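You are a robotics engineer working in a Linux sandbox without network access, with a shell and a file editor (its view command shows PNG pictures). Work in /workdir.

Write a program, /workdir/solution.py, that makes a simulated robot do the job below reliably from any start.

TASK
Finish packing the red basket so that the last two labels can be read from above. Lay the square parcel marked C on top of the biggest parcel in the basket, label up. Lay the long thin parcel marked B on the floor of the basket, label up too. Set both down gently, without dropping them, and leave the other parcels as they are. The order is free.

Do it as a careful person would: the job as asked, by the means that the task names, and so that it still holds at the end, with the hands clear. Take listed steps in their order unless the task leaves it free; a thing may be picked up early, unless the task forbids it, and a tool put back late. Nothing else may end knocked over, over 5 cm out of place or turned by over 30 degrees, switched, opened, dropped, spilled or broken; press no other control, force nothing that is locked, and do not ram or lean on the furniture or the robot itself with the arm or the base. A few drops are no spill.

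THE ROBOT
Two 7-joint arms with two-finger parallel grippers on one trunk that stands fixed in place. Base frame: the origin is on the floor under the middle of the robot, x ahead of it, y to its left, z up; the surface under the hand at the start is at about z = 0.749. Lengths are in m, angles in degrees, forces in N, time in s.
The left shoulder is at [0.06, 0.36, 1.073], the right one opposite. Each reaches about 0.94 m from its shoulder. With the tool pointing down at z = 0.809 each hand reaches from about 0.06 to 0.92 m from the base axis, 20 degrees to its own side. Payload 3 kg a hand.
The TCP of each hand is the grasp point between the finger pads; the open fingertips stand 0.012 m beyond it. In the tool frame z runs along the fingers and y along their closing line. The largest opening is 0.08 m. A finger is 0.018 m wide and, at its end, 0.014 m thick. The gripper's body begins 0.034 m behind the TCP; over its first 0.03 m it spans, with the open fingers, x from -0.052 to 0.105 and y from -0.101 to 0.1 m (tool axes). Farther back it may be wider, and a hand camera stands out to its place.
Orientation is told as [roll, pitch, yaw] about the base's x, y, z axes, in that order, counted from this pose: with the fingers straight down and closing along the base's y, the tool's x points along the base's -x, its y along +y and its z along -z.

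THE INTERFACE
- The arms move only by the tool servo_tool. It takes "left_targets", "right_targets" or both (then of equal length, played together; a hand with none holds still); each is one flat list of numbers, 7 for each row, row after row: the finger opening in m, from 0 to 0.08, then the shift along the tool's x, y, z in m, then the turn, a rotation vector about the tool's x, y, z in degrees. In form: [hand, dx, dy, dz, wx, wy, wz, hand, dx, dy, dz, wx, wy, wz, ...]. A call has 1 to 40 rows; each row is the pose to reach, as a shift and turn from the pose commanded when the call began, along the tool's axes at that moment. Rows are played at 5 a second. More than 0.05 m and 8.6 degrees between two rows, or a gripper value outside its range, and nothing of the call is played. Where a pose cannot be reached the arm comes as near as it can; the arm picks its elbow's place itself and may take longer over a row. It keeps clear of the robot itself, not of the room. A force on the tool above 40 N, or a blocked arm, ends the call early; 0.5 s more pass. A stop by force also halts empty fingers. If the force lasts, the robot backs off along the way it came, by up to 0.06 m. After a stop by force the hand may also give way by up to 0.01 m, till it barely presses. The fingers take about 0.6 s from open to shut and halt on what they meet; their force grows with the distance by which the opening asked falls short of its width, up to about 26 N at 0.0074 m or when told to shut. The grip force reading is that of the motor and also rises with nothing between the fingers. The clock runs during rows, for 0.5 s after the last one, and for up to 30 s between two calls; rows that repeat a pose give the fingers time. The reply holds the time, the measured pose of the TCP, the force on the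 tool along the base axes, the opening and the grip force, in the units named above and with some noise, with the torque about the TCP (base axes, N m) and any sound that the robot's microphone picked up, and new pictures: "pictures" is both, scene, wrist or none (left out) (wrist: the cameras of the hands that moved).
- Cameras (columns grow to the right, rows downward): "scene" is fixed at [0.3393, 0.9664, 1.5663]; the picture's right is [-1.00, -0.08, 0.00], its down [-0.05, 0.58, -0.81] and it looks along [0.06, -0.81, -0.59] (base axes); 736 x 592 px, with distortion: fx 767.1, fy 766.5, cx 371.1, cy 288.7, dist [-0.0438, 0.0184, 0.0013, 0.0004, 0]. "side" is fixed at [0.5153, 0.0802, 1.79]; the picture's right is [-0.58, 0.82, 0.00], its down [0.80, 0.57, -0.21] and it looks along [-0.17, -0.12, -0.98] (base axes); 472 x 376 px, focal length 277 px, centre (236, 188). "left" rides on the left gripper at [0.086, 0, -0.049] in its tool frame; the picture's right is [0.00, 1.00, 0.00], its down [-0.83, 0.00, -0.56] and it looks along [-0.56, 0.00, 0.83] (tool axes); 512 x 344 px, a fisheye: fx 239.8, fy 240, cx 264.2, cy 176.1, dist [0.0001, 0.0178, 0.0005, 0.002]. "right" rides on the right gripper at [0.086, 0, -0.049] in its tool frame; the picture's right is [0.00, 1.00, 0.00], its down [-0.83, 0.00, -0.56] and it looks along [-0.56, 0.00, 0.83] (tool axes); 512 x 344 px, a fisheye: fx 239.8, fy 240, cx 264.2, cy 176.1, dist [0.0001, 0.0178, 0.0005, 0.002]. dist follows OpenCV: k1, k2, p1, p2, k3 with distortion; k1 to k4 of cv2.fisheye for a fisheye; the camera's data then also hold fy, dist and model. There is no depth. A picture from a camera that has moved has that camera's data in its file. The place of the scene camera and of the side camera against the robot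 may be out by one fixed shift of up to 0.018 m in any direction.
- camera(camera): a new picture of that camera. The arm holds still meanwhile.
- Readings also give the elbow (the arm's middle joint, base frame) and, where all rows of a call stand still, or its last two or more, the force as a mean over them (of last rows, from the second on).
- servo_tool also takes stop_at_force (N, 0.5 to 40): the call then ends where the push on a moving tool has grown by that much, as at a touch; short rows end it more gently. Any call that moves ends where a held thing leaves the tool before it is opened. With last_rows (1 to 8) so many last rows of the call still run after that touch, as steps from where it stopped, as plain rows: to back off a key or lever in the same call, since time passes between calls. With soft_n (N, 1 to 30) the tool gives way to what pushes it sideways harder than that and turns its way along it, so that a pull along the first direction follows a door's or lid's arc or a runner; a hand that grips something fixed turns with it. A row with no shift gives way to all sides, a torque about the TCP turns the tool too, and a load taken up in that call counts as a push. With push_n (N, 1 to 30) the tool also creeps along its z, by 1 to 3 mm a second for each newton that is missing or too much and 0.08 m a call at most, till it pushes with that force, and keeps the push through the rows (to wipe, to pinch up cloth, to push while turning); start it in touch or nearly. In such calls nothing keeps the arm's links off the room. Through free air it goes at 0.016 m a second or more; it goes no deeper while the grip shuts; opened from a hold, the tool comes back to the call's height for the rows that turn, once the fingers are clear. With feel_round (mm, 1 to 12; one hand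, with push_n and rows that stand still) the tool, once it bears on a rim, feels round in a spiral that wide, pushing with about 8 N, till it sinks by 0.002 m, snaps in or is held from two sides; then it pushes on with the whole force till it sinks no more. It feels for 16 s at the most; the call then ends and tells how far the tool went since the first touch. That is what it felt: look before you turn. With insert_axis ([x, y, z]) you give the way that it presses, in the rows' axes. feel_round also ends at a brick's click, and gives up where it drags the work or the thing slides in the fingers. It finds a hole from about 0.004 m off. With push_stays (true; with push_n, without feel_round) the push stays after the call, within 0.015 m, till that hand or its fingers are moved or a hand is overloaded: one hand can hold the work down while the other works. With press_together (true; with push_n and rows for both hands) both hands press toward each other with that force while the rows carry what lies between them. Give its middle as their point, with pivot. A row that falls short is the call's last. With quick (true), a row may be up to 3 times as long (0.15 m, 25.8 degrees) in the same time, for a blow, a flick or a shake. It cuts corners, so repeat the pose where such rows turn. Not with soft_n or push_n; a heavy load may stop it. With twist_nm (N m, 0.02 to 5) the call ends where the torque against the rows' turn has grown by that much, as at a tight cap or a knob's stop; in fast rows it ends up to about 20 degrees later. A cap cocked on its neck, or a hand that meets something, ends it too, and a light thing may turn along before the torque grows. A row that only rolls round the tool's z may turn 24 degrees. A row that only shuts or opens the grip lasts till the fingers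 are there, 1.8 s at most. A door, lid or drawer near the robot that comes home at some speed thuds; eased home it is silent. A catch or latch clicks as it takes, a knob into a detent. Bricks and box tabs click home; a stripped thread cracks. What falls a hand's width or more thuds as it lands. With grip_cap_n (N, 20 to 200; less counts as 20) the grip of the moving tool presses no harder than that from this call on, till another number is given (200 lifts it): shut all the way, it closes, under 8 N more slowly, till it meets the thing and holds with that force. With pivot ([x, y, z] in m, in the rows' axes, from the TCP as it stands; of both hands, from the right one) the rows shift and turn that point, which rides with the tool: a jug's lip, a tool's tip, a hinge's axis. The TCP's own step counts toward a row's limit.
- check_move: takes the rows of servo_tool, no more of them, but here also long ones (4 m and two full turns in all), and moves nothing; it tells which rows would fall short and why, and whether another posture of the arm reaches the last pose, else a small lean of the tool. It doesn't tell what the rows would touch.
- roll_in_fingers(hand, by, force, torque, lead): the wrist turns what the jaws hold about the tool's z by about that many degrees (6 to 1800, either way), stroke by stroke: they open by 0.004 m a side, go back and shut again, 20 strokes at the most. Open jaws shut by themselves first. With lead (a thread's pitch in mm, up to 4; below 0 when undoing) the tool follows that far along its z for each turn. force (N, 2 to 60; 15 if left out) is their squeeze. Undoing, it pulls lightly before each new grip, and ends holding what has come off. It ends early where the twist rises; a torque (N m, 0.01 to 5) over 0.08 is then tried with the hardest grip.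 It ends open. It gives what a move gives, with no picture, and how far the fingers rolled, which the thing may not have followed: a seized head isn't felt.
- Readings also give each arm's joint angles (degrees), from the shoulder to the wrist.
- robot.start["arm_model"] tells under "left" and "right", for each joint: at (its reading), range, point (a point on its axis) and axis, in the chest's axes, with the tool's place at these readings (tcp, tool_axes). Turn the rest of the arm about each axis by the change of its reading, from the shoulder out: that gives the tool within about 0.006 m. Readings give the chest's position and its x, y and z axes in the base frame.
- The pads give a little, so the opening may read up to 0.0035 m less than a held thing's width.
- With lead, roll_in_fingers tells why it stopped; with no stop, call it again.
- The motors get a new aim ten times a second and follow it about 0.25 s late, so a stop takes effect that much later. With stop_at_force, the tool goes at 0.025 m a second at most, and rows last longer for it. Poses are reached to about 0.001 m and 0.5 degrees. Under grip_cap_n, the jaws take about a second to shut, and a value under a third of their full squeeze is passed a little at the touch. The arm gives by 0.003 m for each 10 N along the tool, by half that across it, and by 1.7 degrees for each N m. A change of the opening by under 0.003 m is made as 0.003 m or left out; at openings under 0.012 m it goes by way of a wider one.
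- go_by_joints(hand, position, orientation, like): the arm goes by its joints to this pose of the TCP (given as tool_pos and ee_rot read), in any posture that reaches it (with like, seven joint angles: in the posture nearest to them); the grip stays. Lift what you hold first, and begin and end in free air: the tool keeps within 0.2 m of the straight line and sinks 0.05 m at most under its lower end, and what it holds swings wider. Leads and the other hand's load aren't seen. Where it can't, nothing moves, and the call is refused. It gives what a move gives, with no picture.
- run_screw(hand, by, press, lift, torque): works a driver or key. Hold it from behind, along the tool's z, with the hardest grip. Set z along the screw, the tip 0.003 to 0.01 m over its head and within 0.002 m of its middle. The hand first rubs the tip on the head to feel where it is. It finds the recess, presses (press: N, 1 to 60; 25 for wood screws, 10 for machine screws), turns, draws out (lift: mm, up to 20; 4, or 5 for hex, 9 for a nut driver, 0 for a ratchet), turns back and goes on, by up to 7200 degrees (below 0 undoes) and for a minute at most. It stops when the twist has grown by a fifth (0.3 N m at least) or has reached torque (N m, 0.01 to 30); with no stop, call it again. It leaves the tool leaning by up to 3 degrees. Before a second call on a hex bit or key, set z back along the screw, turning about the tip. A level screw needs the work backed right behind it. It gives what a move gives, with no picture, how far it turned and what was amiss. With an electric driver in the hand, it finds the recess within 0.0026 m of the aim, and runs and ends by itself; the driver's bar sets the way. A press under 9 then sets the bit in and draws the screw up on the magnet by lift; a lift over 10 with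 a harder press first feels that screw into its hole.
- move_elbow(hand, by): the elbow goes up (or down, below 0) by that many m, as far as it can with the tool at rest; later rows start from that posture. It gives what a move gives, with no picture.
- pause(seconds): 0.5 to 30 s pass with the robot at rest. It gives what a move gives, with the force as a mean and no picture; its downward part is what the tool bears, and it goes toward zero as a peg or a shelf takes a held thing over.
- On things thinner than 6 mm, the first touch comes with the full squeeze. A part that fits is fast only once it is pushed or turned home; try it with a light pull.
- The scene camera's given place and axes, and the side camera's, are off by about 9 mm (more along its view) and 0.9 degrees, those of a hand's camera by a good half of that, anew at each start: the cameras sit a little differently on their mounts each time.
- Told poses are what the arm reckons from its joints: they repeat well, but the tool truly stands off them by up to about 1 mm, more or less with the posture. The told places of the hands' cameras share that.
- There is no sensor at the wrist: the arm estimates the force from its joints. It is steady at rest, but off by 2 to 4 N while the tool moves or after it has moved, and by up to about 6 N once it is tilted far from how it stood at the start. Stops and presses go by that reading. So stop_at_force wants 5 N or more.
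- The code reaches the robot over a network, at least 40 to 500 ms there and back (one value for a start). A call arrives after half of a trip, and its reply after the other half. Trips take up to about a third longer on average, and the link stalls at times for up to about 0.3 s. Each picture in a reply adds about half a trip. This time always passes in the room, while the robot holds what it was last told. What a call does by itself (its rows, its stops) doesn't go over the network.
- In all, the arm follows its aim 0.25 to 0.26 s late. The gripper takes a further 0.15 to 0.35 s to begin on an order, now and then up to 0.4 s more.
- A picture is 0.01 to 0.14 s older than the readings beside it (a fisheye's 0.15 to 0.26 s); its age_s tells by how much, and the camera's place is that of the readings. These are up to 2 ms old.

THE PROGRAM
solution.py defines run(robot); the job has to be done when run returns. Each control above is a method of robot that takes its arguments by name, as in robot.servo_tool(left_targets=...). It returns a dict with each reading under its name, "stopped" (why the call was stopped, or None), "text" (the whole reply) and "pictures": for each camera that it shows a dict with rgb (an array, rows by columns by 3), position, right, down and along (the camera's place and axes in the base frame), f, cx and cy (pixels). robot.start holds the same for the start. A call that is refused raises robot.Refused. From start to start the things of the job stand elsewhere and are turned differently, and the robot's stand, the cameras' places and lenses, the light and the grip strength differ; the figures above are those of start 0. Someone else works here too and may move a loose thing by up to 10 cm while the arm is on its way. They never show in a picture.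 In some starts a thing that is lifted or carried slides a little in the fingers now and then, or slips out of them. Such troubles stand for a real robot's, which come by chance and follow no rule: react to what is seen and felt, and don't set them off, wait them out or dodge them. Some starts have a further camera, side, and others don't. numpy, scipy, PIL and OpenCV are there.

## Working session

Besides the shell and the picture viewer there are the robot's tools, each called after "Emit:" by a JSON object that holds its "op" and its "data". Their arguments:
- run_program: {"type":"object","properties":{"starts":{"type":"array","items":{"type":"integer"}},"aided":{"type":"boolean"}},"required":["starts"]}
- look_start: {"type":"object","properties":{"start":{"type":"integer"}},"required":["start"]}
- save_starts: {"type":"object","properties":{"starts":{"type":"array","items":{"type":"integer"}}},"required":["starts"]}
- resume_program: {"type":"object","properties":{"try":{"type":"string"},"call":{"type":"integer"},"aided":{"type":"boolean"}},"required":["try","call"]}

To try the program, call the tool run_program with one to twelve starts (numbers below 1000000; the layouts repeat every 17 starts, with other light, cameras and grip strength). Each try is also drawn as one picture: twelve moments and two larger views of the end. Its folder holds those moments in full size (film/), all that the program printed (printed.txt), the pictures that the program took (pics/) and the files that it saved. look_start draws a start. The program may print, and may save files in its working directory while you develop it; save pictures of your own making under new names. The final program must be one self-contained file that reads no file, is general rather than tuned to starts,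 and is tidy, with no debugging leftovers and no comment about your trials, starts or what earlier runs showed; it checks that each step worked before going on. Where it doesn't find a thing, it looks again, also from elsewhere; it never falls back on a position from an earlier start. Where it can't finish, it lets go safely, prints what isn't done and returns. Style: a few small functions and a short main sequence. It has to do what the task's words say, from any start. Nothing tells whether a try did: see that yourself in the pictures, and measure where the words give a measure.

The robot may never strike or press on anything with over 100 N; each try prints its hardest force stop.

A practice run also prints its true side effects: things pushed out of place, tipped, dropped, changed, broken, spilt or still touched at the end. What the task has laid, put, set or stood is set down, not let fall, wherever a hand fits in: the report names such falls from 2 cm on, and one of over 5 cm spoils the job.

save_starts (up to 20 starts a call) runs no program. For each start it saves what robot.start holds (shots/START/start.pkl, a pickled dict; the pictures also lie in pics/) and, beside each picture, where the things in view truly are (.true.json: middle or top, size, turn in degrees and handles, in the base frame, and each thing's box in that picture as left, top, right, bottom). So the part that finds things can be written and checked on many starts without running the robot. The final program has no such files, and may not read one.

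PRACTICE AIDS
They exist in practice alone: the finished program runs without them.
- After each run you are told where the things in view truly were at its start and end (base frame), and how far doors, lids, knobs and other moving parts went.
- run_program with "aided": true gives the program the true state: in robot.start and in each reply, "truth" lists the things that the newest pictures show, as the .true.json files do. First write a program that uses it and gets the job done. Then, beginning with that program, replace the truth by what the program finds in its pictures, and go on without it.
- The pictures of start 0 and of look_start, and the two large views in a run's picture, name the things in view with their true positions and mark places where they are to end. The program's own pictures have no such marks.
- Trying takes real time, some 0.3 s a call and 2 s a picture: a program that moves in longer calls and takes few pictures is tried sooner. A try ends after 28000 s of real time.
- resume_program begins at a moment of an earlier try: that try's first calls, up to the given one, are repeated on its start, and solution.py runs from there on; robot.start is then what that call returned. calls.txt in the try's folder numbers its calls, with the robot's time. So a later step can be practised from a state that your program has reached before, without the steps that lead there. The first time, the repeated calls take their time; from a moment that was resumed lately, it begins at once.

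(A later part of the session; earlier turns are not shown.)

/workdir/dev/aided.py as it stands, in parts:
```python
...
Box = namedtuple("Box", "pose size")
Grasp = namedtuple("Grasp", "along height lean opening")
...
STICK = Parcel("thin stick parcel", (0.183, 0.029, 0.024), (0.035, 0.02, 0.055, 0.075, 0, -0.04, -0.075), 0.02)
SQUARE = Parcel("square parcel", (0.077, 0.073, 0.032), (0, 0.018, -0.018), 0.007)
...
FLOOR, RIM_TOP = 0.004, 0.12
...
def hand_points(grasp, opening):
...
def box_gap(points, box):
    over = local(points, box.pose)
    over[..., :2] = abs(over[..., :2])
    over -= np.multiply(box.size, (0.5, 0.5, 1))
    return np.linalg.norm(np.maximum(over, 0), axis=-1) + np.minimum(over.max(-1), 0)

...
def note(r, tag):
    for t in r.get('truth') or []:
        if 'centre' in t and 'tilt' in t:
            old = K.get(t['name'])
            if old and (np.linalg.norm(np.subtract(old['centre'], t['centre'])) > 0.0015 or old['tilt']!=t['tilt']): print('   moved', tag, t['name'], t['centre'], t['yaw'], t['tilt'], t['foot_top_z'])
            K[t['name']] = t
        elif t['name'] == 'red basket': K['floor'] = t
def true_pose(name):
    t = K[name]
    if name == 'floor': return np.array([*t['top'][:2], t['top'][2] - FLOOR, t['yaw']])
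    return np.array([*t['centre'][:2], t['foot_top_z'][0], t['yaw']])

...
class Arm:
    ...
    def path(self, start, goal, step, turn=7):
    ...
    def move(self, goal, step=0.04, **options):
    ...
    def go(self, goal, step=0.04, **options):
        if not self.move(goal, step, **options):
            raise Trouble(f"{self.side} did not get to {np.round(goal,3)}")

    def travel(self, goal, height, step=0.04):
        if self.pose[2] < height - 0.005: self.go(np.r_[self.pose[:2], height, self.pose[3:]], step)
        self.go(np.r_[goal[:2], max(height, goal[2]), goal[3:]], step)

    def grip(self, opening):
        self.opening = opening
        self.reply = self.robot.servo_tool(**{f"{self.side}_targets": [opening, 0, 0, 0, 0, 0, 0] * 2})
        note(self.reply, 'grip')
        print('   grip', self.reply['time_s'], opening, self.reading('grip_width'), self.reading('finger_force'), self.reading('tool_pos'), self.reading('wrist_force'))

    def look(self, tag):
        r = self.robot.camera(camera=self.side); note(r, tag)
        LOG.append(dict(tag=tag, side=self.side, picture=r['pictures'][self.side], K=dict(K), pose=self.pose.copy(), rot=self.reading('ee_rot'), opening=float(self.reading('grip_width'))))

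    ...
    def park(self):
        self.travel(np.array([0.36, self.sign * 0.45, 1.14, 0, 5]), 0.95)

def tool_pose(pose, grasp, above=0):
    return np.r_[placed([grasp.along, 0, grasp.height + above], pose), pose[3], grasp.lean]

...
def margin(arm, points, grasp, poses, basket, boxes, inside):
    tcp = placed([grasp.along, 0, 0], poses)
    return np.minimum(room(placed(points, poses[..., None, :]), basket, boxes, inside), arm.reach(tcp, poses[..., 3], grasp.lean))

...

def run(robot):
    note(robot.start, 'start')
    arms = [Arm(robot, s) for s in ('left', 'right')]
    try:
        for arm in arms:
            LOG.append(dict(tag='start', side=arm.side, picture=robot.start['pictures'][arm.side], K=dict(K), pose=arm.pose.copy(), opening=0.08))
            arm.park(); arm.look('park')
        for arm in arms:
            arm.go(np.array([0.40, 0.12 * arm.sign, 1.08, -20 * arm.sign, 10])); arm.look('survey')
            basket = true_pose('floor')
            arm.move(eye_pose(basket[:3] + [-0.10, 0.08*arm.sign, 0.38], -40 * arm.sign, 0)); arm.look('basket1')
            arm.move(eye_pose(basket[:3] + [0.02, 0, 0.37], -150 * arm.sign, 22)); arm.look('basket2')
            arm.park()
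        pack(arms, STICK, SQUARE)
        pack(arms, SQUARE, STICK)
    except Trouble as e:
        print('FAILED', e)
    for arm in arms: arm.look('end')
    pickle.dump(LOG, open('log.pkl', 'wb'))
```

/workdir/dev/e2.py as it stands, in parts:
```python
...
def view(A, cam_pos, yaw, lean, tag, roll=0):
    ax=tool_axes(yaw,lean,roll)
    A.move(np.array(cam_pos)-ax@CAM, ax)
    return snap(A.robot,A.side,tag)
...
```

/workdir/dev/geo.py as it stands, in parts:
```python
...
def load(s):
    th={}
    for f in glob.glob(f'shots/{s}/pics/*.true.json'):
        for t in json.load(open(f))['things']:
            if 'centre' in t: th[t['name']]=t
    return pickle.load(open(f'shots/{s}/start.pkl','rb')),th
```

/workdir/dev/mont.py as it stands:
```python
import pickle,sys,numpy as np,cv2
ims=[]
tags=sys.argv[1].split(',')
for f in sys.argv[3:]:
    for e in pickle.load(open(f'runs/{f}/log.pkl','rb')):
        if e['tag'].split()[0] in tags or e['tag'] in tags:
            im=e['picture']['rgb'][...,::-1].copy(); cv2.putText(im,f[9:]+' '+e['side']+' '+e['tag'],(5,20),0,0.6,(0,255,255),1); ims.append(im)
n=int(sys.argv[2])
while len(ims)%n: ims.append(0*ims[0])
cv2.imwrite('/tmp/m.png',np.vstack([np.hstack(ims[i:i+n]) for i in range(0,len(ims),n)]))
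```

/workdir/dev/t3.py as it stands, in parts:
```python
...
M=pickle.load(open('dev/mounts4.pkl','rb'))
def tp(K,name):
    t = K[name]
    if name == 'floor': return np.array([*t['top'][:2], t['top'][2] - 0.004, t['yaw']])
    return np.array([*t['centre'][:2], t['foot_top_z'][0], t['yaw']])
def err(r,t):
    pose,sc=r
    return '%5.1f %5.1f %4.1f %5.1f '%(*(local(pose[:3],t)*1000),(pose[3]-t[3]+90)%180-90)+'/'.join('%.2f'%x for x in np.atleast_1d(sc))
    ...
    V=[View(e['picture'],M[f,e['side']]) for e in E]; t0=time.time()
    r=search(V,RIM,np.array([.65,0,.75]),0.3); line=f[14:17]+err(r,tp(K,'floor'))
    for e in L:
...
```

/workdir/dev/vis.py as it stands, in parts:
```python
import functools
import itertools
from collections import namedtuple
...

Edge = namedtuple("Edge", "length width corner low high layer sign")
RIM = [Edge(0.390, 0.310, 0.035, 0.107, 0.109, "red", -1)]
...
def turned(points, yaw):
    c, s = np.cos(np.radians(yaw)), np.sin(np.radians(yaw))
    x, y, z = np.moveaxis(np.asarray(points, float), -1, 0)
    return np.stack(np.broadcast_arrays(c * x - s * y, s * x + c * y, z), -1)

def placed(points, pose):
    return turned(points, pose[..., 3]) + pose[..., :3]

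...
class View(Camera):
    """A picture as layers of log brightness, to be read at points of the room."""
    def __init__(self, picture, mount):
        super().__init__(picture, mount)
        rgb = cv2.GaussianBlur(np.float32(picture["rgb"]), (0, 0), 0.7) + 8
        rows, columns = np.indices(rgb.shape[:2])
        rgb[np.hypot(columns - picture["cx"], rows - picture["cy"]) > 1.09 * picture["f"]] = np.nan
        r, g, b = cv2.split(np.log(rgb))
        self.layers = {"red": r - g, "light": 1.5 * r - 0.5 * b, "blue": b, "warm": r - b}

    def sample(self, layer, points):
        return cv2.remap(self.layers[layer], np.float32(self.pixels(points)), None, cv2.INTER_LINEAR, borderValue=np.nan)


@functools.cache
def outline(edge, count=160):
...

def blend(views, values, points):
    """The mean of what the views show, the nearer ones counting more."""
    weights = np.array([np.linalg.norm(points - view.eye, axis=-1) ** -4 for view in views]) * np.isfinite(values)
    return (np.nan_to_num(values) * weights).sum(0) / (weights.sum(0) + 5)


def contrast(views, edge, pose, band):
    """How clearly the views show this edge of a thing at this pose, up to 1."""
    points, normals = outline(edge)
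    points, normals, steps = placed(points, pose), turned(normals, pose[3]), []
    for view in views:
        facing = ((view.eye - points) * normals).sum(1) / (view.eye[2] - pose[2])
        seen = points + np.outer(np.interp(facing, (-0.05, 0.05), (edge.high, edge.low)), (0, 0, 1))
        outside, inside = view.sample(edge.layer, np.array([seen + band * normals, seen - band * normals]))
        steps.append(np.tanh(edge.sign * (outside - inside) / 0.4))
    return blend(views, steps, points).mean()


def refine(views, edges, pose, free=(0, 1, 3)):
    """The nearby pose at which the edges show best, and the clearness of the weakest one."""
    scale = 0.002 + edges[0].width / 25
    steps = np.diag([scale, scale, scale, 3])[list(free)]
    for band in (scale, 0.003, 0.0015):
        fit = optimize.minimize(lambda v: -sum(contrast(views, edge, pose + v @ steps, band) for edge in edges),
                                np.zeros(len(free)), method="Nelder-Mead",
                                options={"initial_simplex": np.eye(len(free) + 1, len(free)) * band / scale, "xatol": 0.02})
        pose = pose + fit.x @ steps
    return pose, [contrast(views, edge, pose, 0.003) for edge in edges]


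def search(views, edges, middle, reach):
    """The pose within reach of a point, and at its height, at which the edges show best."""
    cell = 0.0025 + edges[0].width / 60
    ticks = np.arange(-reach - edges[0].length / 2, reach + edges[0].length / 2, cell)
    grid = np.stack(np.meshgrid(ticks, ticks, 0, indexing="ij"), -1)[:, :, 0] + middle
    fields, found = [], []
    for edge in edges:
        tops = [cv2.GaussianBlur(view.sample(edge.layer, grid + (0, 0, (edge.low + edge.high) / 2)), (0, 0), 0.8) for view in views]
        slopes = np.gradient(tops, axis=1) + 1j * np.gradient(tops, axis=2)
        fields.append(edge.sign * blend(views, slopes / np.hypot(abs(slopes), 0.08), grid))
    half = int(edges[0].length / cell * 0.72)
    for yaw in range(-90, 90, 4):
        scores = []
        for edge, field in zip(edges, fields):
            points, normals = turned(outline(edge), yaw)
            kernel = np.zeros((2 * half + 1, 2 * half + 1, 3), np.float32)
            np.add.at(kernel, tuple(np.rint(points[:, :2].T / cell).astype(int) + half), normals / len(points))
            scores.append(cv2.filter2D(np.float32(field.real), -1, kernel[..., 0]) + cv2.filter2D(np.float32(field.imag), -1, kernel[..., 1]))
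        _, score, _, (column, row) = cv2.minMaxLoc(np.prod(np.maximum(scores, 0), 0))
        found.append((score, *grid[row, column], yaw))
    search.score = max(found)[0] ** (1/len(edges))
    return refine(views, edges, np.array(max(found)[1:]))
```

View /tmp/m.png

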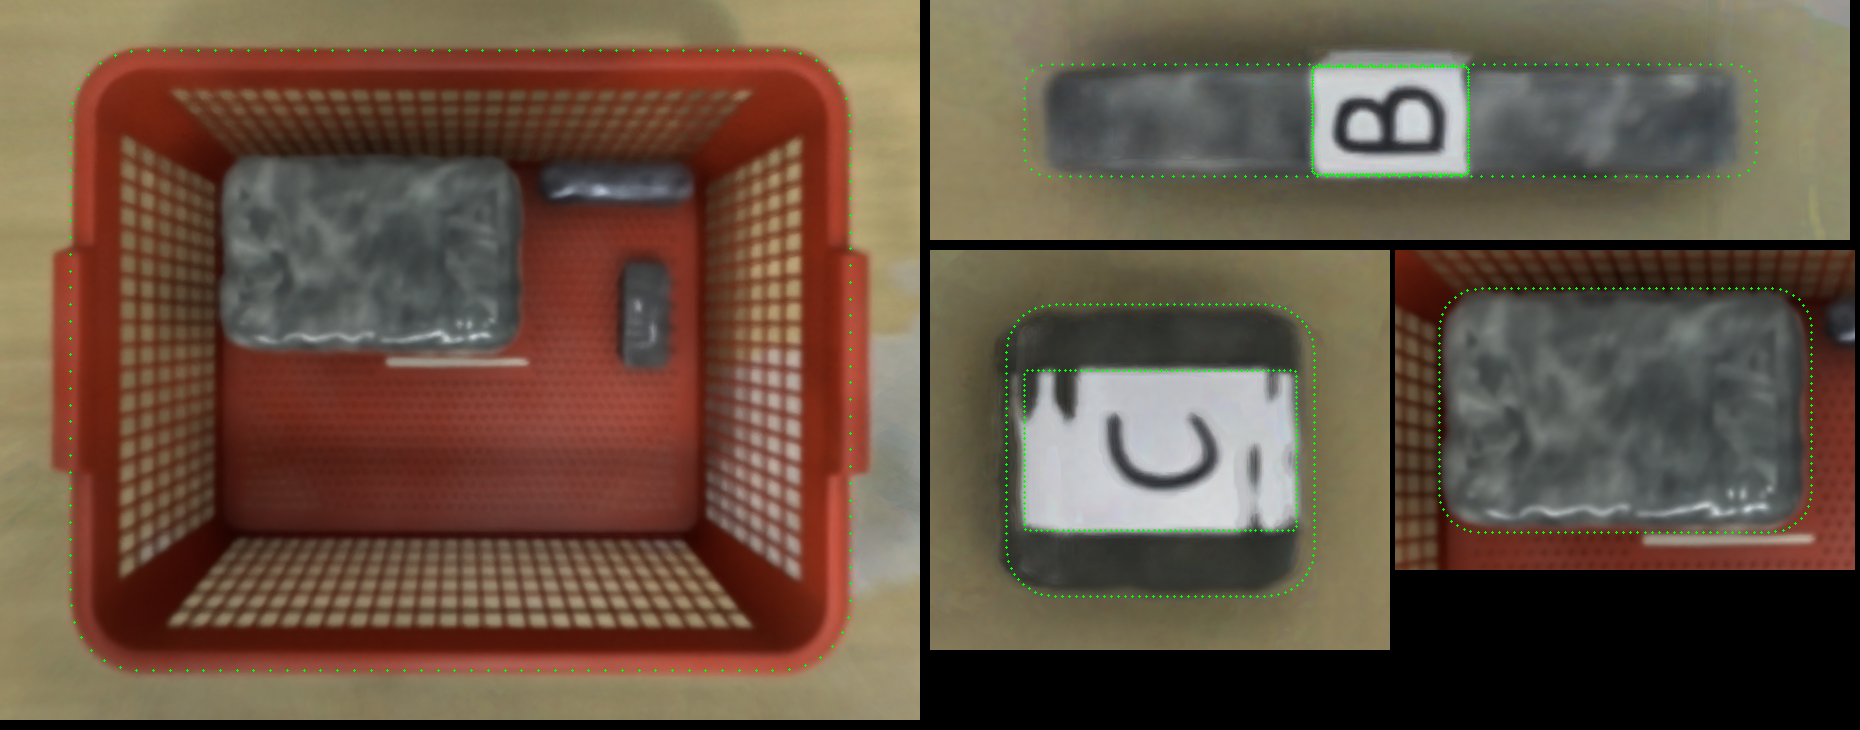

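```bash
cd /workdir && python - <<'E'
s=open('dev/vis.py').read()
i=s.index('Edge = namedtuple'); j=s.index('PADS =')
s=s[:i]+s[j:]
i=s.index('@functools.cache'); j=s.index('def blend')
s=s[:i]+'''Edge = namedtuple("Edge", "points normals heights layer")

def outline(length, width, corner, heights, layer, ear=(0, 0), gap=0):
    """The edge of a rounded rectangle, with ears (width, depth) on its ends or a gap in its long sides."""
    angles = np.radians(np.arange(4)[:, None] * 90 + np.linspace(0, 90, 7))
    corners = np.array([[1, 1, 0], [-1, 1, 0], [-1, -1, 0], [1, -1, 0]]) * (np.array([length, width, 0]) / 2 - corner)
    normals = np.dstack([np.cos(angles), np.sin(angles), 0 * angles])
    nodes = np.dstack([corners[:, None] + corner * normals, normals]).reshape(-1, 6)
    way = np.linalg.norm((nodes - np.roll(nodes, 1, 0))[:, :3], axis=1).cumsum()
    marks = np.linspace(0, way[-1], 160, endpoint=False)
    spots = np.transpose([np.interp(marks, way, column, period=way[-1]) for column in nodes.T])
    spots[:, 0] += ear[1] * spots[:, 3] * (abs(spots[:, 1]) < ear[0] / 2)
    return Edge(*np.hsplit(spots[abs(spots[:, 0]) >= gap / 2], 2), heights, layer)

RIM = [outline(0.388, 0.311, 0.035, (0.107, 0.109), "unred", ear=(0.112, 0.009))]
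BIG_EDGES = [outline(0.181, 0.118, 0.02, (0.05, 0.05), "red")]
STICK_EDGES = [outline(0.18, 0.027, 0.006, (0.005, 0.018), "light", gap=0.042), outline(0.039, 0.027, 0.001, (0.0235, 0.0235), "ink")]
SQUARE_EDGES = [outline(0.076, 0.072, 0.012, (0.007, 0.024), "light"), outline(0.068, 0.040, 0.001, (0.032, 0.032), "ink")]

'''+s[j:]
s=s.replace('''{"red": r - g, "light": 1.5 * r - 0.5 * b, "blue": b, "warm": r - b}''','''{"red": r - g, "unred": g - r, "light": 2 * r - b, "ink": -b}''')
s=s.replace("""    points, normals = outline(edge)
    points, normals, steps = placed(points, pose), turned(normals, pose[3]), []""","    points, normals, steps = placed(edge.points, pose), turned(edge.normals, pose[3]), []")
s=s.replace("np.interp(facing, (-0.05, 0.05), (edge.high, edge.low))","np.interp(-facing, (-0.05, 0.05), edge.heights)").replace("edge.sign * (outside - inside)","(outside - inside)")
s=s.replace("0.002 + edges[0].width / 25","0.002 + edges[0].points[:, 1].max() / 12")
i=s.index('def search')
s=s[:i]+'''def plane(length, width, cell, height):
    """A level grid of points round the origin."""
    x, y = (np.arange((cell - size) / 2, size / 2, cell) for size in (length, width))
    return np.dstack(np.meshgrid(x, y, height, indexing="ij"))


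def candidates(views, edges, middle, extent):
    """The poses in a level area round a point at which the edges show best, the likeliest first."""
    cell = 0.0025 + edges[0].points[:, 1].max() / 30
    grid, fields = plane(*extent, cell, 0) + middle, []
    for edge in edges:
        tops = [cv2.GaussianBlur(view.sample(edge.layer, grid + (0, 0, np.mean(edge.heights))), (0, 0), 0.8) for view in views]
        slopes = np.gradient(tops, axis=(1, 2))
        fields.append(np.float32([blend(views, slope, grid) for slope in slopes / np.hypot(np.hypot(*slopes), 0.08)]))
    half, yaws = int(edges[0].points.max() / cell * 1.5), range(-90, 90, 4)
    scores = np.ones((len(yaws), *grid.shape[:2]), np.float32)
    for (score, yaw), (edge, field) in itertools.product(zip(scores, yaws), zip(edges, fields)):
        kernel = np.zeros((2 * half + 1, 2 * half + 1, 3), np.float32)
        np.add.at(kernel, tuple(np.rint(turned(edge.points, yaw).T[:2] / cell).astype(int) + half), turned(edge.normals, yaw))
        score *= np.maximum(sum(cv2.filter2D(field[axis], -1, kernel[..., axis]) for axis in (0, 1)), 0)
    best = scores.max(0)
    peaks = best == ndimage.maximum_filter(best, 7)
    return np.c_[grid[peaks], np.take(yaws, scores.argmax(0)[peaks])][np.argsort(-best[peaks])[:12]]


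def legibility(views, letter, height, pose):
    """How well the parcel's letter can be read on its top at this pose, up to 1."""
    ink = cv2.putText(np.zeros((300, 300), np.uint8), letter, (40, 250), cv2.FONT_HERSHEY_SIMPLEX, 9, 1, 20)
    x, y, w, h = cv2.boundingRect(ink)
    glyph = cv2.resize(np.float32(ink[y:y + h, x:x + w]), (18, 28), interpolation=cv2.INTER_AREA)
    glyph = cv2.GaussianBlur(np.pad(glyph, 2), (0, 0), 1.3, borderType=cv2.BORDER_CONSTANT)
    points = placed(plane(0.042, 0.032, 0.001, height), pose)
    tops = [view.sample("ink", points) for view in views]
    return max((cv2.matchTemplate(top, np.rot90(glyph, turns), cv2.TM_CCOEFF_NORMED).max()
                for top in tops if np.isfinite(top).all() for turns in (0, 2)), default=0)
'''
s=s.replace("import functools\n","")
open('dev/vis.py','w').write(s)
t=open('dev/t3.py').read()
i=t.index("    r=search(V,RIM")
t=t[:i]+'''    r=refine(V,RIM,candidates(V,RIM,np.array([.65,0,.75]),(1,1.4))[0],(0,1,2,3)); line=f[14:17]+err(r,tp(K,'floor'))
    for e in L:
        if e['tag']=='basket2': r2=refine([View(e['picture'],M[f,e['side']])],RIM,r[0],(0,1,2,3)); line+=' |'+err(r2,tp(K,'floor'))
    for ed,n,l in ((STICK_EDGES,'thin stick parcel','B'),(SQUARE_EDGES,'square parcel','C')):
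        c=candidates(V,ed,np.array([.55,0,r2[0][2]]),(0.9,1.5)); g=np.array([legibility(V,l,ed[1].heights[0],p) for p in c]); k=g.argmax()
        r=refine(V,ed,c[k]); line+=' ||'+err(r,tp(K,n))+' #%d %.2f %.2f'%(k,g[k],np.sort(g)[-2])
    print(line,'%.0f'%(time.time()-t0),flush=True)
'''
open('dev/t3.py','w').write(t)
E
time python dev/t3.py
```

```text
103  0.2  -1.2 -1.3  -0.3 0.53 | -0.2  -0.1 -0.5   0.1 0.62 |  0.2  -0.9 -1.7  -0.4 0.61 ||  0.4  -0.4 -1.7  -0.3 0.43/0.62 #0 0.66 0.24 ||  0.9   0.8 -1.7   0.1 0.54/0.90 #0 0.83 0.42 3
104  0.5  -1.1 -1.1   0.4 0.61 |  0.9  -0.3  0.3   0.5 0.64 |  0.9  -1.2 -0.7   0.1 0.61 ||  1.0   0.6 -0.7   0.4 0.63/0.81 #0 0.68 0.31 ||  1.6  -0.1 -0.7  -0.0 0.61/0.90 #0 0.85 0.43 3
105 -1.2  -1.4 -0.4   0.0 0.59 | -0.9  -0.5  0.1   0.2 0.63 | -0.6  -1.7 -0.2  -0.3 0.64 || -1.2  -0.9 -0.2   0.1 0.39/0.65 #0 0.65 0.44 ||  1.6  -0.6 -0.2   1.0 0.53/0.79 #0 0.83 0.47 3
106 -0.3  -1.0 -1.4  -0.2 0.57 |  0.3   0.2  2.1   0.2 0.61 |  1.5  -2.8 -3.2  -0.4 0.62 ||  0.3   1.0 -3.2  -0.4 0.53/0.72 #0 0.69 0.26 ||  1.2   0.9 -3.2  -0.4 0.52/0.83 #0 0.76 0.42 3
107 -0.1  -1.3 -1.8   0.0 0.59 |  0.0  -0.6 -1.0   0.1 0.65 |  0.4  -1.1 -0.4  -0.1 0.63 || -0.3   0.1 -0.4  -0.2 0.59/0.81 #0 0.65 0.28 ||  1.1  -0.5 -0.4  -0.3 0.66/0.90 #0 0.86 0.45 3
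110  0.3  -0.7 -1.4  -0.4 0.64 |  0.6   0.5 -0.5  -0.3 0.62 | -0.2  -0.4 -1.4  -0.6 0.64 ||  0.2  -0.0 -1.4  -0.2 0.64/0.72 #0 0.70 0.58 ||  0.8   1.0 -1.4  -1.1 0.59/0.89 #0 0.85 0.52 3
111  0.5  -1.0 -2.1  -0.5 0.60 |  0.4  -0.8 -1.0  -0.5 0.61 |  0.7  -0.4  0.3  -0.7 0.63 || -1.0   1.3  0.3  -0.5 0.54/0.71 #0 0.67 0.26 ||  0.5  -1.0  0.3   0.1 0.67/0.88 #0 0.84 0.48 3
108  0.8  -0.7 -4.0  -0.2 0.56 |  1.7  -0.2 -4.2  -0.3 0.65 |  1.3   0.2 -1.1  -0.8 0.64 || -0.0  -0.0 -1.1   0.1 0.57/0.78 #0 0.67 0.35 || -1.8  -1.2 -1.1   0.3 0.53/0.86 #0 0.84 0.50 3
113 -0.3  -0.6 -0.4   0.4 0.58 | -0.2  -0.7  0.1   0.7 0.64 |  0.6  -1.0 -0.9   0.4 0.65 || -1.1  -0.3 -0.9   0.1 0.68/0.80 #0 0.71 0.23 ||  1.0   0.3 -0.9  -0.9 0.63/0.88 #0 0.85 0.43 3
125  0.7  -0.6 -0.5  -0.4 0.56 |  0.2  -0.5  0.2  -0.3 0.67 |  0.8   0.0 -1.2  -0.7 0.63 || -0.7  -0.0 -1.2  -0.0 0.57/0.80 #0 0.66 0.35 ||  0.6  -0.4 -1.2  -0.2 0.49/0.88 #0 0.85 0.45 3
126 -0.7  -1.5 -1.8   0.2 0.54 |  0.5  -1.0 -1.6   0.2 0.62 | -0.7  -2.3 -0.4   0.2 0.62 ||  0.4  -0.4 -0.4   0.3 0.56/0.81 #0 0.69 0.32 || -0.1   0.6 -0.4  -0.5 0.69/0.86 #0 0.83 0.47 3
129 -0.5  -1.3 -2.1  -0.3 0.62 | -0.9  -0.0 -2.1  -0.2 0.63 | -1.0   0.3 -1.1  -0.6 0.67 ||  0.4  -0.9 -1.1  -0.7 0.70/0.74 #0 0.70 0.33 ||  0.7  -0.4 -1.1  -0.2 0.61/0.85 #0 0.82 0.45 3
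130 -0.9  -1.0 -4.0  -0.7 0.51 | -0.7  -1.6 -0.2  -0.6 0.64 | -0.6  -0.3 -3.3  -0.5 0.66 ||  0.3  -1.0 -3.3   0.1 0.65/0.79 #0 0.68 0.47 ||  1.0   1.5 -3.3  -1.3 0.60/0.89 #0 0.85 0.42 3
131  1.0  -0.3 -2.1   0.1 0.58 |  1.2  -0.3 -1.0   0.0 0.63 |  1.1  -0.3 -1.2  -0.2 0.65 || -0.1  -0.2 -1.2  -0.1 0.53/0.81 #0 0.68 0.29 ||  0.6  -0.2 -1.2  -0.8 0.55/0.88 #0 0.85 0.49 3
132  0.5  -1.2 -1.0  -0.4 0.60 | -0.0  -0.8 -0.2  -0.3 0.62 | -0.1  -0.9 -1.2  -0.7 0.64 || -0.6   0.9 -1.2   0.2 0.40/0.53 #3 0.71 0.26 ||  0.4   0.0 -1.2  -0.9 0.61/0.89 #0 0.83 0.47 3
133  0.2  -0.4 -1.5   0.2 0.55 | -0.1   0.7 -0.9   0.3 0.65 | -0.4  -0.2 -1.1   0.2 0.62 ||  0.7   1.1 -1.1  -0.1 0.58/0.86 #0 0.70 0.24 ||  0.6   1.4 -1.1  -0.3 0.62/0.88 #0 0.85 0.41 3
134  0.3  -0.9 -0.7  -0.1 0.54 |  0.7  -0.6  0.6   0.1 0.65 |  0.6  -2.2 -2.5  -0.2 0.63 ||  0.5  -0.0 -2.5  -0.5 0.49/0.72 #0 0.71 0.34 ||  0.4  -0.3 -2.5  -0.3 0.64/0.89 #0 0.85 0.47 3
136  0.6   1.0 -4.1  -0.3 0.60 | -0.9   1.2 -4.6  -0.1 0.63 |  0.9   0.3 -1.0  -0.4 0.66 ||  0.6  -0.3 -1.0  -0.3 0.55/0.71 #0 0.68 0.58 || -1.1   0.6 -1.0  -0.4 0.47/0.84 #0 0.86 0.49 3
137 -0.4  -0.9 -1.4  -0.2 0.60 | -0.1  -0.7 -1.0   0.0 0.66 | -0.3  -0.9 -1.0  -0.2 0.63 ||  1.2   0.8 -1.0  -0.6 0.43/0.65 #0 0.69 0.26 ||  0.6   0.8 -1.0   0.8 0.61/0.87 #0 0.84 0.46 3
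110  0.8  -0.7 -2.4  -0.5 0.59 |  0.6   0.4 -2.5  -0.5 0.68 |  0.1  -0.3 -1.3  -0.3 0.66 ||  0.5   0.1 -1.3  -0.4 0.59/0.72 #0 0.71 0.40 ||  1.2   0.2 -1.3  -1.0 0.60/0.89 #0 0.84 0.45 4
113 -0.4  -1.3 -1.5   0.3 0.52 |  0.5  -0.5 -0.4   0.6 0.71 |  0.4  -0.3 -0.9   0.5 0.71 || -0.8   0.3 -0.9   0.3 0.65/0.79 #0 0.72 0.38 ||  1.3   0.3 -0.9  -0.9 0.59/0.89 #0 0.86 0.38 4
129 -0.2  -1.1 -2.7  -0.4 0.59 | -1.2  -0.6 -3.3  -0.4 0.70 | -0.5   0.0 -1.3  -0.4 0.71 || -0.3  -0.0 -1.3  -0.5 0.69/0.78 #0 0.71 0.38 ||  2.4   0.1 -1.3  -0.5 0.51/0.85 #0 0.86 0.43 4
136  0.9  -0.0 -1.4  -0.4 0.54 | -0.7   1.2 -1.0  -0.3 0.70 |  1.8   0.9 -2.2  -0.4 0.68 ||  0.5  -0.1 -2.2  -0.3 0.53/0.82 #0 0.70 0.43 || -0.7   0.4 -2.2   0.0 0.43/0.88 #0 0.82 0.45 4
5/l -0.2  -1.0 -2.5  -0.0 0.49 | -0.1  -0.2 -1.7   0.0 0.69 | -0.3   0.7 -1.5   0.1 0.66 ||  0.0  -0.3 -1.5  -0.1 0.56/0.86 #0 0.69 0.33 ||  0.5  -0.9 -1.5  -0.4 0.60/0.89 #0 0.83 0.51 4
6/l  0.4  -1.1 -1.7  -0.5 0.55 |  0.1  -0.3 -0.8  -0.7 0.68 | -0.4  -0.5 -1.8  -0.4 0.66 || -0.1  -0.7 -1.8   0.2 0.55/0.86 #0 0.70 0.39 ||  0.2   0.3 -1.8  -0.5 0.48/0.88 #0 0.87 0.45 4
real	1m21.352s
user	1m21.069s
sys	0m0.860s
```

```bash
cd /workdir && python - <<'E'
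a=open('dev/aided.py').read()
i=a.index('def run(robot)')
a=a[:i]+'''def run(robot):
    note(robot.start, 'start')
    arms = [Arm(robot, s) for s in ('left', 'right')]
    for arm in arms:
        arm.park(); arm.look('park')
    basket = true_pose('floor'); shell = Box(basket, (0.396, 0.314, RIM_TOP))
    parcel = min((STICK, SQUARE), key=lambda p: box_gap(true_pose(p.name)[:3], shell))
    pose = true_pose(parcel.name); gap = box_gap(pose[:3], shell)
    away = (box_gap(pose[:3] + np.eye(3) * 0.001, shell) - gap) / 0.001
    options = []
    for arm, yaw, lean, along in itertools.product(arms, range(-180, 180, 10), (0, 10, 20, 30, 40), (0, 0.3, -0.3)):
        grasp = Grasp(0, parcel.size[2] + 0.012, lean, 0); p = np.r_[placed([along * parcel.size[0], 0, 0], pose), yaw]
        fit = margin(arm, hand_points(grasp, 0), grasp, p, basket, [], False)
        options.append((min(fit, 0.015) - lean * 1e-4 - abs(along) * 0.01 - abs(yaw) * 1e-6, fit, arm, grasp, p))
    _, fit, arm, grasp, p = max(options, key=lambda o: o[0])
    print(parcel.name, gap, away, fit, arm.side, grasp, p)
    arm.travel(tool_pose(p, grasp, 0.15), 0.95); arm.grip(0)
    arm.go(tool_pose(p, grasp, 0.012), 0.005, stop_at_force=7)
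    arm.move(tool_pose(p, grasp, -0.008), 0.0005, stop_at_force=5); arm.look('touch')
    arm.move(arm.pose + np.r_[away * 0.06, 0, 0], 0.004, push_n=6); print(arm.reply['text'][:600]); arm.look('dragged')
    arm.move(arm.pose + [0, 0, 0.1, 0, 0], 0.02); arm.look('up')
'''
open('solution.py','w').write(a)
E
```

```text
(no output)
```

Emit:
{"op": "run_program", "data": {"starts": [16,13,3], "aided": true}}

```text
start 16: the program ran to its end; ended at 32 s after 14 calls; force stops 0; side effects: none; picture: runs/008_start16/film.png
truly, at the start (base frame, m): square parcel middle [0.407, 0.284, 0.768], turned -112.0 degrees; big parcel middle [0.71, 0.204, 0.788], turned -89.0 degrees; thin stick parcel middle [0.489, -0.352, 0.764], turned 173.0 degrees; red basket top [0.652, 0.149, 0.756], turned -88.0 degrees; red basket middle [0.652, 0.149, 0.812], turned -88.0 degrees; tiny parcel middle [0.68, 0.024, 0.763], turned 1.0 degrees; short roll parcel middle [0.767, 0.048, 0.767], turned -89.0 degrees
truly, at the end (base frame, m): square parcel middle [0.348, 0.281, 0.768], turned -112.0 degrees; big parcel middle [0.71, 0.204, 0.788], turned -89.0 degrees; thin stick parcel middle [0.489, -0.352, 0.764], turned 173.0 degrees; red basket top [0.652, 0.149, 0.756], turned -88.0 degrees; red basket middle [0.652, 0.149, 0.812], turned -88.0 degrees; tiny parcel middle [0.68, 0.024, 0.763], turned 1.0 degrees
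square parcel 0.08313932056484086 [-0.99939083 -0.0348995   0.        ] 0.030438108129095365 left Grasp(along=0, height=0.044, lean=0, opening=0) [0.407 0.284 0.752 0.   ]
   grip 11.2 0 0.0 26.6 [0.4074 0.2838 0.9504] [0.9 0.4 0. ]
   left 25.4 [ 0.4067  0.2848  0.7961 -0.1     0.    ] ["stopped in row 9 (left hand): the force on the tool changed by as much as was asked; the commanded pose now lies on the row's line, as far along as the tool got"] [-0.3  0.4 -0.2] 0.0 [  3.2   9.3   7.2 162.8  -6.6   8.   16.7]
   moved move square parcel [0.348, 0.281, 0.768] -112.0 0 [0.752, 0.784]
time_s: 29.8
left_tool_pos: [0.3472, 0.2816, 0.7958]
left_ee_rot: [0.3, -0.4, -0.1]
left_wrist_force: [1.9, 2.0, 8.0]
left_wrist_torque: [-0.07, 0.28, 0.0]
left_grip_width: 0.0
left_finger_force: 26.5
left_joint angles: [9.5, 4.5, 2.4, 172.4, -12.1, 2.8, 23.9]
left_elbow: [0.165, 0.339, 1.382]
right_tool_pos: [0.3598, -0.4499, 1.1402]
right_ee_rot: [0.0, 5.0, -0.1]
right_wrist_force: [-1.8, 1.7, 0.5]
right_wrist_torque: [-0.21, -0.16, 0.06]
right_grip_width: 0.0799
right_finger_force: 0.0
right_joint angles: [0.6, -43.2, -12.8, 145.2, -9.5, 82.4, -6.7]
right_elbow: [-0.0969, -0.3801, 1.3591]
l

start 13: the program ran to its end; ended at 36 s after 14 calls; force stops 0; side effects: none; picture: runs/008_start13/film.png
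truly, at the start (base frame, m): square parcel middle [0.339, 0.099, 0.769], turned -174.0 degrees; big parcel middle [0.723, 0.093, 0.789], turned -97.0 degrees; thin stick parcel middle [0.524, -0.194, 0.765], turned -16.0 degrees; red basket top [0.657, 0.047, 0.757], turned -96.0 degrees; red basket middle [0.657, 0.047, 0.813], turned -96.0 degrees; tiny parcel middle [0.667, -0.081, 0.764], turned -7.0 degrees
truly, at the end (base frame, m): square parcel middle [0.339, 0.099, 0.769], turned -174.0 degrees; big parcel middle [0.723, 0.093, 0.789], turned -97.0 degrees; thin stick parcel middle [0.522, -0.248, 0.765], turned -17.0 degrees; red basket top [0.657, 0.047, 0.757], turned -96.0 degrees; tiny parcel middle [0.667, -0.081, 0.764], turned -7.0 degrees; short roll parcel middle [0.757, -0.069, 0.768], turned -97.0 degrees; red basket middle [0.657, 0.047, 0.813], turned -96.0 degrees
truly, parts that move: left drawer of the table slides from 0 (shut) to 310 (open) mm: 0 at the start, 0 to 0 on the way, 0 at the end
thin stick parcel 0.055582062398351784 [-0.10452846 -0.9945219   0.        ] 0.013492777729998106 left Grasp(along=0, height=0.036000000000000004, lean=40, opening=0) [   0.524   -0.194    0.753 -140.   ]
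   grip 15.0 0 0.0 25.2 [ 0.5255 -0.1941  0.951 ] [1.5 0.9 0.2]
   left 28.5 [   0.5235   -0.1942    0.7923 -139.9      40.2   ] ["stopped in row 2 (left hand): the force on the tool changed by as much as was asked; the commanded pose now lies on the row's line, as far along as the tool got"] [0.8 1.1 1.8] 0.0 [ 49.3  59.4  14.   71.4 -56.6  70.4 -52.3]
   moved move thin stick parcel [0.524, -0.248, 0.765] -17.0 0 [0.753, 0.777]
time_s: 33.1
left_tool_pos: [0.5239, -0.2497, 0.7921]
left_ee_rot: [0.2, 40.5, -140.1]
left_wrist_force: [1.6, 4.3, 12.2]
left_wrist_torque: [0.2, 0.14, -0.03]
left_grip_width: 0.0
left_finger_force: 25.5
left_joint angles: [55.3, 72.9, 13.7, 46.6, -54.4, 78.5, -59.5]
left_elbow: [0.2291, 0.081, 1.0889]
right_tool_pos: [0.36, -0.4493, 1.1402]
right_ee_rot: [0.0, 4.8, 0.0]
right_wrist_force: [0.1, 0.1, 0.7]
right_wrist_torque: [0.0, 0.09, 0.04]
right_grip_width: 0.0801
right_finger_force: 0.1
right_joint angles: [-5.0, -42.5, -8.5, 145.4, -6.7, 81.6, -9.8]
right_elbow: [-0.0941, -0.359, 1.3609]
   moved move thin stick parcel [0.522, -0.248, 0.765] -17.0 0 [0.753, 0.777]

start 3: the program ran to its end; ended at 38 s after 14 calls; force stops 0; side effects: none; picture: runs/008_start3/film.png
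truly, at the start (base frame, m): square parcel middle [0.359, 0.469, 0.757], turned -177.0 degrees; big parcel middle [0.711, 0.132, 0.777], turned -92.0 degrees; thin stick parcel middle [0.503, -0.157, 0.753], turned -141.0 degrees; red basket top [0.649, 0.081, 0.745], turned -92.0 degrees; tiny parcel middle [0.669, -0.045, 0.752], turned -3.0 degrees; red basket middle [0.649, 0.081, 0.801], turned -92.0 degrees; short roll parcel middle [0.758, -0.027, 0.756], turned -93.0 degrees
truly, at the end (base frame, m): square parcel middle [0.359, 0.469, 0.757], turned -177.0 degrees; big parcel middle [0.711, 0.132, 0.777], turned -92.0 degrees; thin stick parcel middle [0.568, -0.226, 0.753], turned -143.0 degrees; red basket top [0.649, 0.081, 0.745], turned -92.0 degrees; right drawer of the table middle [0.428, -0.402, 0.646], slid to 0.0 (shut 0.0, open 0.31); tiny parcel middle [0.669, -0.045, 0.752], turned -3.0 degrees; short roll parcel middle [0.758, -0.027, 0.756], turned -93.0 degrees; red basket middle [0.649, 0.081, 0.801], turned -92.0 degrees
truly, parts that move: right drawer of the table slides from 0 (shut) to 310 (open) mm: 0 at the start, 0 to 0 on the way, 0 at the end
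thin stick parcel 0.04495034334910991 [-0.0348995  -0.99939083  0.        ] 0.0175489841485486 left Grasp(along=0, height=0.036000000000000004, lean=0, opening=0) [ 0.46033469 -0.19154969  0.741      10.        ]
   grip 14.3 0 0.0 28.9 [ 0.4627 -0.1913  0.9494] [0.7 0.1 1.1]
   moved move thin stick parcel [0.568, -0.226, 0.753] -143.0 0 [0.741, 0.765]
time_s: 35.9
left_tool_pos: [0.4579, -0.2508, 0.7528]
left_ee_rot: [-0.1, 0.0, 9.6]
left_wrist_force: [1.2, 3.4, 6.8]
left_wrist_torque: [0.17, 0.1, -0.15]
left_grip_width: 0.0
left_finger_force: 29.2
left_joint angles: [43.7, 59.5, 17.5, 76.8, -20.8, 46.8, 77.0]
left_elbow: [0.2689, 0.1261, 1.166]
right_tool_pos: [0.3599, -0.4495, 1.1401]
right_ee_rot: [0.1, 4.9, 0.1]
right_wrist_force: [-0.2, 0.5, 0.6]
right_wrist_torque: [-0.02, -0.06, 0.11]
right_grip_width: 0.08
right_finger_force: 0.1
right_joint angles: [2.7, -43.5, -14.5, 145.2, -10.5, 82.5, -5.8]
right_elbow: [-0.099, -0.388, 1.3568]
```

```bash
cd /workdir && cat runs/008_start3/calls.txt | cut -c1-150 | tail -8; python - <<'E'
import cv2,glob,numpy as np
rows=[]
for s in (3,13):
    f=sorted(glob.glob(f'runs/008_start{s}/pics/*left.png'))[-3:]
    rows.append(np.hstack([cv2.imread(x) for x in f]))
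cv2.imwrite('/tmp/m.png',np.vstack(rows))
E
```

```text
7 21.7 s servo_tool
8 26.8 s servo_tool
9 31.6 s servo_tool
10 31.8 s camera
11 35.9 s servo_tool
12 36.0 s camera
13 38.0 s servo_tool
14 38.1 s camera
```

View /tmp/m.png

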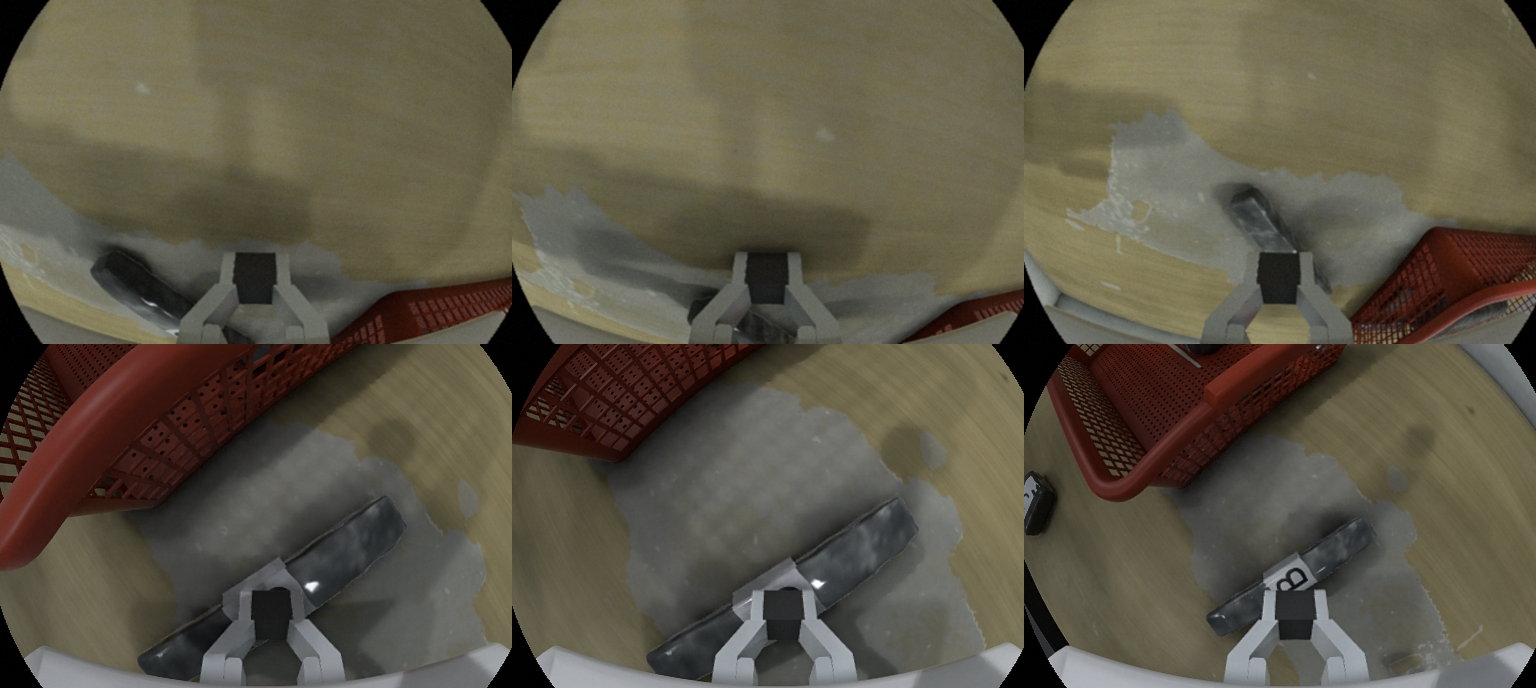

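```bash
cd /workdir && python - <<'E'
s=open('dev/vis.py').read()
s=s.replace("(0.107, 0.109)","(0.106, 0.108)")
i=s.index("    ink = cv2.putText"); j=s.index("    points = placed(plane(0.042")
s=s[:i]+'''    ink = cv2.polylines(np.zeros((320, 220), np.float32), [np.int32(np.add(letter, (16, 11))[:, ::-1] * 10)], False, 1, 25)
    glyph = cv2.GaussianBlur(cv2.resize(ink, (22, 32), interpolation=cv2.INTER_AREA), (0, 0), 1.2)
'''+s[j:]
s+='''
LB=[(-12, -7), (12, -7), (12.5, 1), (10, 6), (6, 7.5), (2, 6), (0, 1), (0, -7), (-1, 0), (-3, 4), (-7, 5), (-11, 3), (-12.5, -2), (-12, -7)]
LC=[(-12, 9), (-12, 1), (-8, -6), (1, -9), (9, -6), (13, 0), (9, 8)]
'''
open('dev/vis.py','w').write(s)
E
cat > dev/t5.py <<'E'
import sys; sys.path.insert(0,'dev')
from t3 import *
from collections import defaultdict
R=defaultdict(list); rng=np.random.default_rng(0)
for f in sorted(glob.glob('runs/00[56]*/log.pkl')):
    for e in pickle.load(open(f,'rb')):
        tag=e['tag'].split()[0]; n=e['tag'][len(tag)+1:]; V=[View(e['picture'],M[f,e['side']])]
        def test(key,ed,t,free,l=None):
            p0=t+rng.uniform(-1,1,4)*[.004,.004,.004*(2 in free),2]
            p,sc=refine(V,ed,p0,free); d=turned(p[:3]-t[:3],-e['pose'][3])*1000
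            R[key].append([*d,p[3]-t[3],*sc]+([legibility(V,l,ed[1].heights[0],p)] if l else []))
        if n:
            ed,l=(STICK_EDGES,LB) if 'stick' in n else (SQUARE_EDGES,LC)
            if tag in('hover','close'): test(e['tag'],ed,tp(e['K'],n),(0,1,3),l)
            test(e['tag']+' z',ed,tp(e['K'],n),(0,1,2,3),l)
        if tag in('over','basket2'):
            test(e['tag']+' big',BIG_EDGES,tp(e['K'],'big parcel'),(0,1,3)); test(e['tag']+' rim',RIM,tp(e['K'],'floor'),(0,1,3))
np.set_printoptions(suppress=True,linewidth=200,precision=2)
for k,v in R.items():
    v=np.array(v); print(f'{k:28}',np.median(v,0),'lo',v.min(0),'hi',v.max(0)[:4].round(1))
E
time python dev/t5.py
```

```text
basket2 big                  [-0.74 -0.66  0.    0.18  0.7 ] lo [-3.19 -1.91  0.   -0.53  0.66] hi [1.4 1.5 0.  1.1]
basket2 rim                  [ 0.54  0.24  0.   -0.21  0.63] lo [-3.05 -1.97  0.   -0.83  0.5 ] hi [2.3 2.6 0.  0.6]
hover thin stick parcel      [0.42 0.51 0.   0.07 0.46 0.89 0.93] lo [-1.05 -0.44  0.   -0.75  0.13  0.83  0.83] hi [1.4 1.5 0.  5.6]
hover thin stick parcel z    [-0.36  0.47  2.52  0.    0.47  0.9   0.92] lo [-2.59 -0.5  -0.07 -0.7   0.02  0.84  0.84] hi [1.6 1.5 7.8 4.8]
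close thin stick parcel      [ 0.57  0.68  0.   -0.01  0.41  0.93  0.91] lo [-1.07 -5.11  0.   -0.71  0.13  0.64  0.  ] hi [7.8 1.7 0.  3.2]
close thin stick parcel z    [-0.34  0.01  1.28  0.13  0.46  0.94  0.88] lo [-1.4  -4.85  0.28 -0.66  0.06  0.41  0.  ] hi [1.8 1.7 4.8 3.8]
held thin stick parcel z     [ 0.98  0.55 -0.35  0.06  0.18  0.93  0.88] lo [-0.97 -1.1  -2.48 -2.8   0.04  0.56  0.  ] hi [17.2  1.5  2.6  7.6]
lifted thin stick parcel z   [ 0.81  0.09 -0.28  0.32  0.22  0.7   0.88] lo [-1.02 -8.46 -2.29 -6.86 -0.01  0.34  0.  ] hi [17.   2.1  2.7  7. ]
over thin stick parcel z     [1.07 0.17 0.1  1.45 0.05 0.85 0.86] lo [-13.72  -8.36  -1.64  -8.54  -0.11   0.47   0.  ] hi [3.  1.6 9.4 5.9]
over thin stick parcel big   [ 1.98 -5.29  0.   -1.4   0.32] lo [ -1.86 -10.13   0.    -2.66   0.27] hi [ 4.1 14.6  0.   0.8]
over thin stick parcel rim   [ 0.04  0.04  0.   -0.24  0.26] lo [-6.23 -9.75  0.   -1.35  0.22] hi [5.  2.3 0.  2.2]
low thin stick parcel z      [-0.48  0.37  1.24  1.21  0.14  0.91  0.87] lo [-6.57 -0.85 -2.17 -1.42  0.01  0.64  0.  ] hi [3.3 2.  5.5 3.1]
left thin stick parcel z     [-0.69  0.06  2.37  0.7   0.49  0.89  0.85] lo [-3.03 -0.63 -0.81 -0.43  0.25  0.83  0.7 ] hi [2.6 1.1 5.8 1.1]
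done thin stick parcel z     [-1.03  0.15  6.52  0.13  0.63  0.95  0.9 ] lo [-3.23 -1.33  2.09 -0.67  0.35  0.9   0.84] hi [ 1.7  0.8 11.5  0.8]
done2 thin stick parcel z    [-1.17  0.05  9.2   0.15  0.66  0.93  0.91] lo [-2.72 -1.2   6.59 -1.66  0.43  0.89  0.8 ] hi [ 1.8  2.9 18.2  1.1]
hover square parcel          [ 1.48 -0.06  0.    0.35  0.79  0.88  0.93] lo [-1.51 -1.6   0.   -0.6   0.33  0.77  0.79] hi [2.7 0.9 0.  1.3]
hover square parcel z        [ 0.87 -0.17  1.13  0.1   0.8   0.89  0.92] lo [-2.93 -1.65 -2.5  -1.08  0.33  0.79  0.79] hi [2.7 0.9 6.4 1.3]
close square parcel          [-0.27  0.22  0.    0.04  0.75  0.87  0.9 ] lo [-4.29 -0.57  0.   -1.53  0.44  0.63  0.85] hi [15.5 12.1  0.   1.6]
close square parcel z        [-1.81  0.23  1.49  0.63  0.75  0.87  0.89] lo [-6.01 -0.41 -1.97 -1.72  0.46  0.6   0.84] hi [14.1 13.1  3.9  1.6]
held square parcel z         [-3.41  0.4   0.74  0.49  0.41  0.46  0.64] lo [-7.98 -4.64 -8.63 -7.9   0.27  0.24  0.  ] hi [1.6 2.2 4.5 4.2]
lifted square parcel z       [-0.46  0.52  2.36 -0.2   0.51  0.35  0.24] lo [-10.26  -0.58  -2.35  -2.25   0.34   0.02   0.  ] hi [3.7 1.9 7.8 4.3]
over square parcel z         [-0.98  0.8   2.85  0.48  0.43  0.3   0.55] lo [-10.67  -2.8   -2.16  -5.52   0.18  -0.01   0.  ] hi [2.8 3.4 8.9 4.1]
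over square parcel big       [2.19 0.35 0.   0.11 0.52] lo [  0.66 -11.35   0.    -0.14   0.27] hi [5.2 2.  0.  0.9]
over square parcel rim       [-0.1   0.99  0.   -0.32  0.23] lo [-24.91  -6.75   0.    -2.54   0.09] hi [7.  6.6 0.  7.6]
low square parcel z          [-6.36  0.9   2.5   1.48  0.28  0.45  0.54] lo [-14.4   -0.9   -2.62  -1.69   0.11   0.03   0.  ] hi [8.2 4.1 7.8 6.3]
left square parcel z         [-2.82  0.48  2.39  0.19  0.43  0.75  0.81] lo [-5.9  -0.48 -2.54 -1.43  0.18  0.52  0.34] hi [10.9  2.   5.3  2.9]
done square parcel z         [-3.09  0.36  4.39  0.58  0.21  0.86  0.86] lo [-10.64  -0.51  -2.22  -0.8    0.08   0.41   0.19] hi [11.9  3.  16.7  4.3]
done2 square parcel z        [-2.27  0.35  3.81  0.65  0.2   0.85  0.86] lo [-14.24  -0.64  -2.39  -0.63   0.03   0.28   0.15] hi [13.2  3.1 25.8  1.8]
real	0m42.133s
user	0m42.150s
sys	0m0.160s
```

```bash
cd /workdir && python dev/mont.py "close thin stick parcel" 5 $(cd runs; ls -d 00[56]*/log.pkl | cut -d/ -f1) && python -c "
import cv2; i=cv2.imread('/tmp/m.png'); cv2.imwrite('/tmp/m.png',cv2.resize(i,None,fx=.72,fy=.72,interpolation=cv2.INTER_AREA))"
```

```text
(no output)
```

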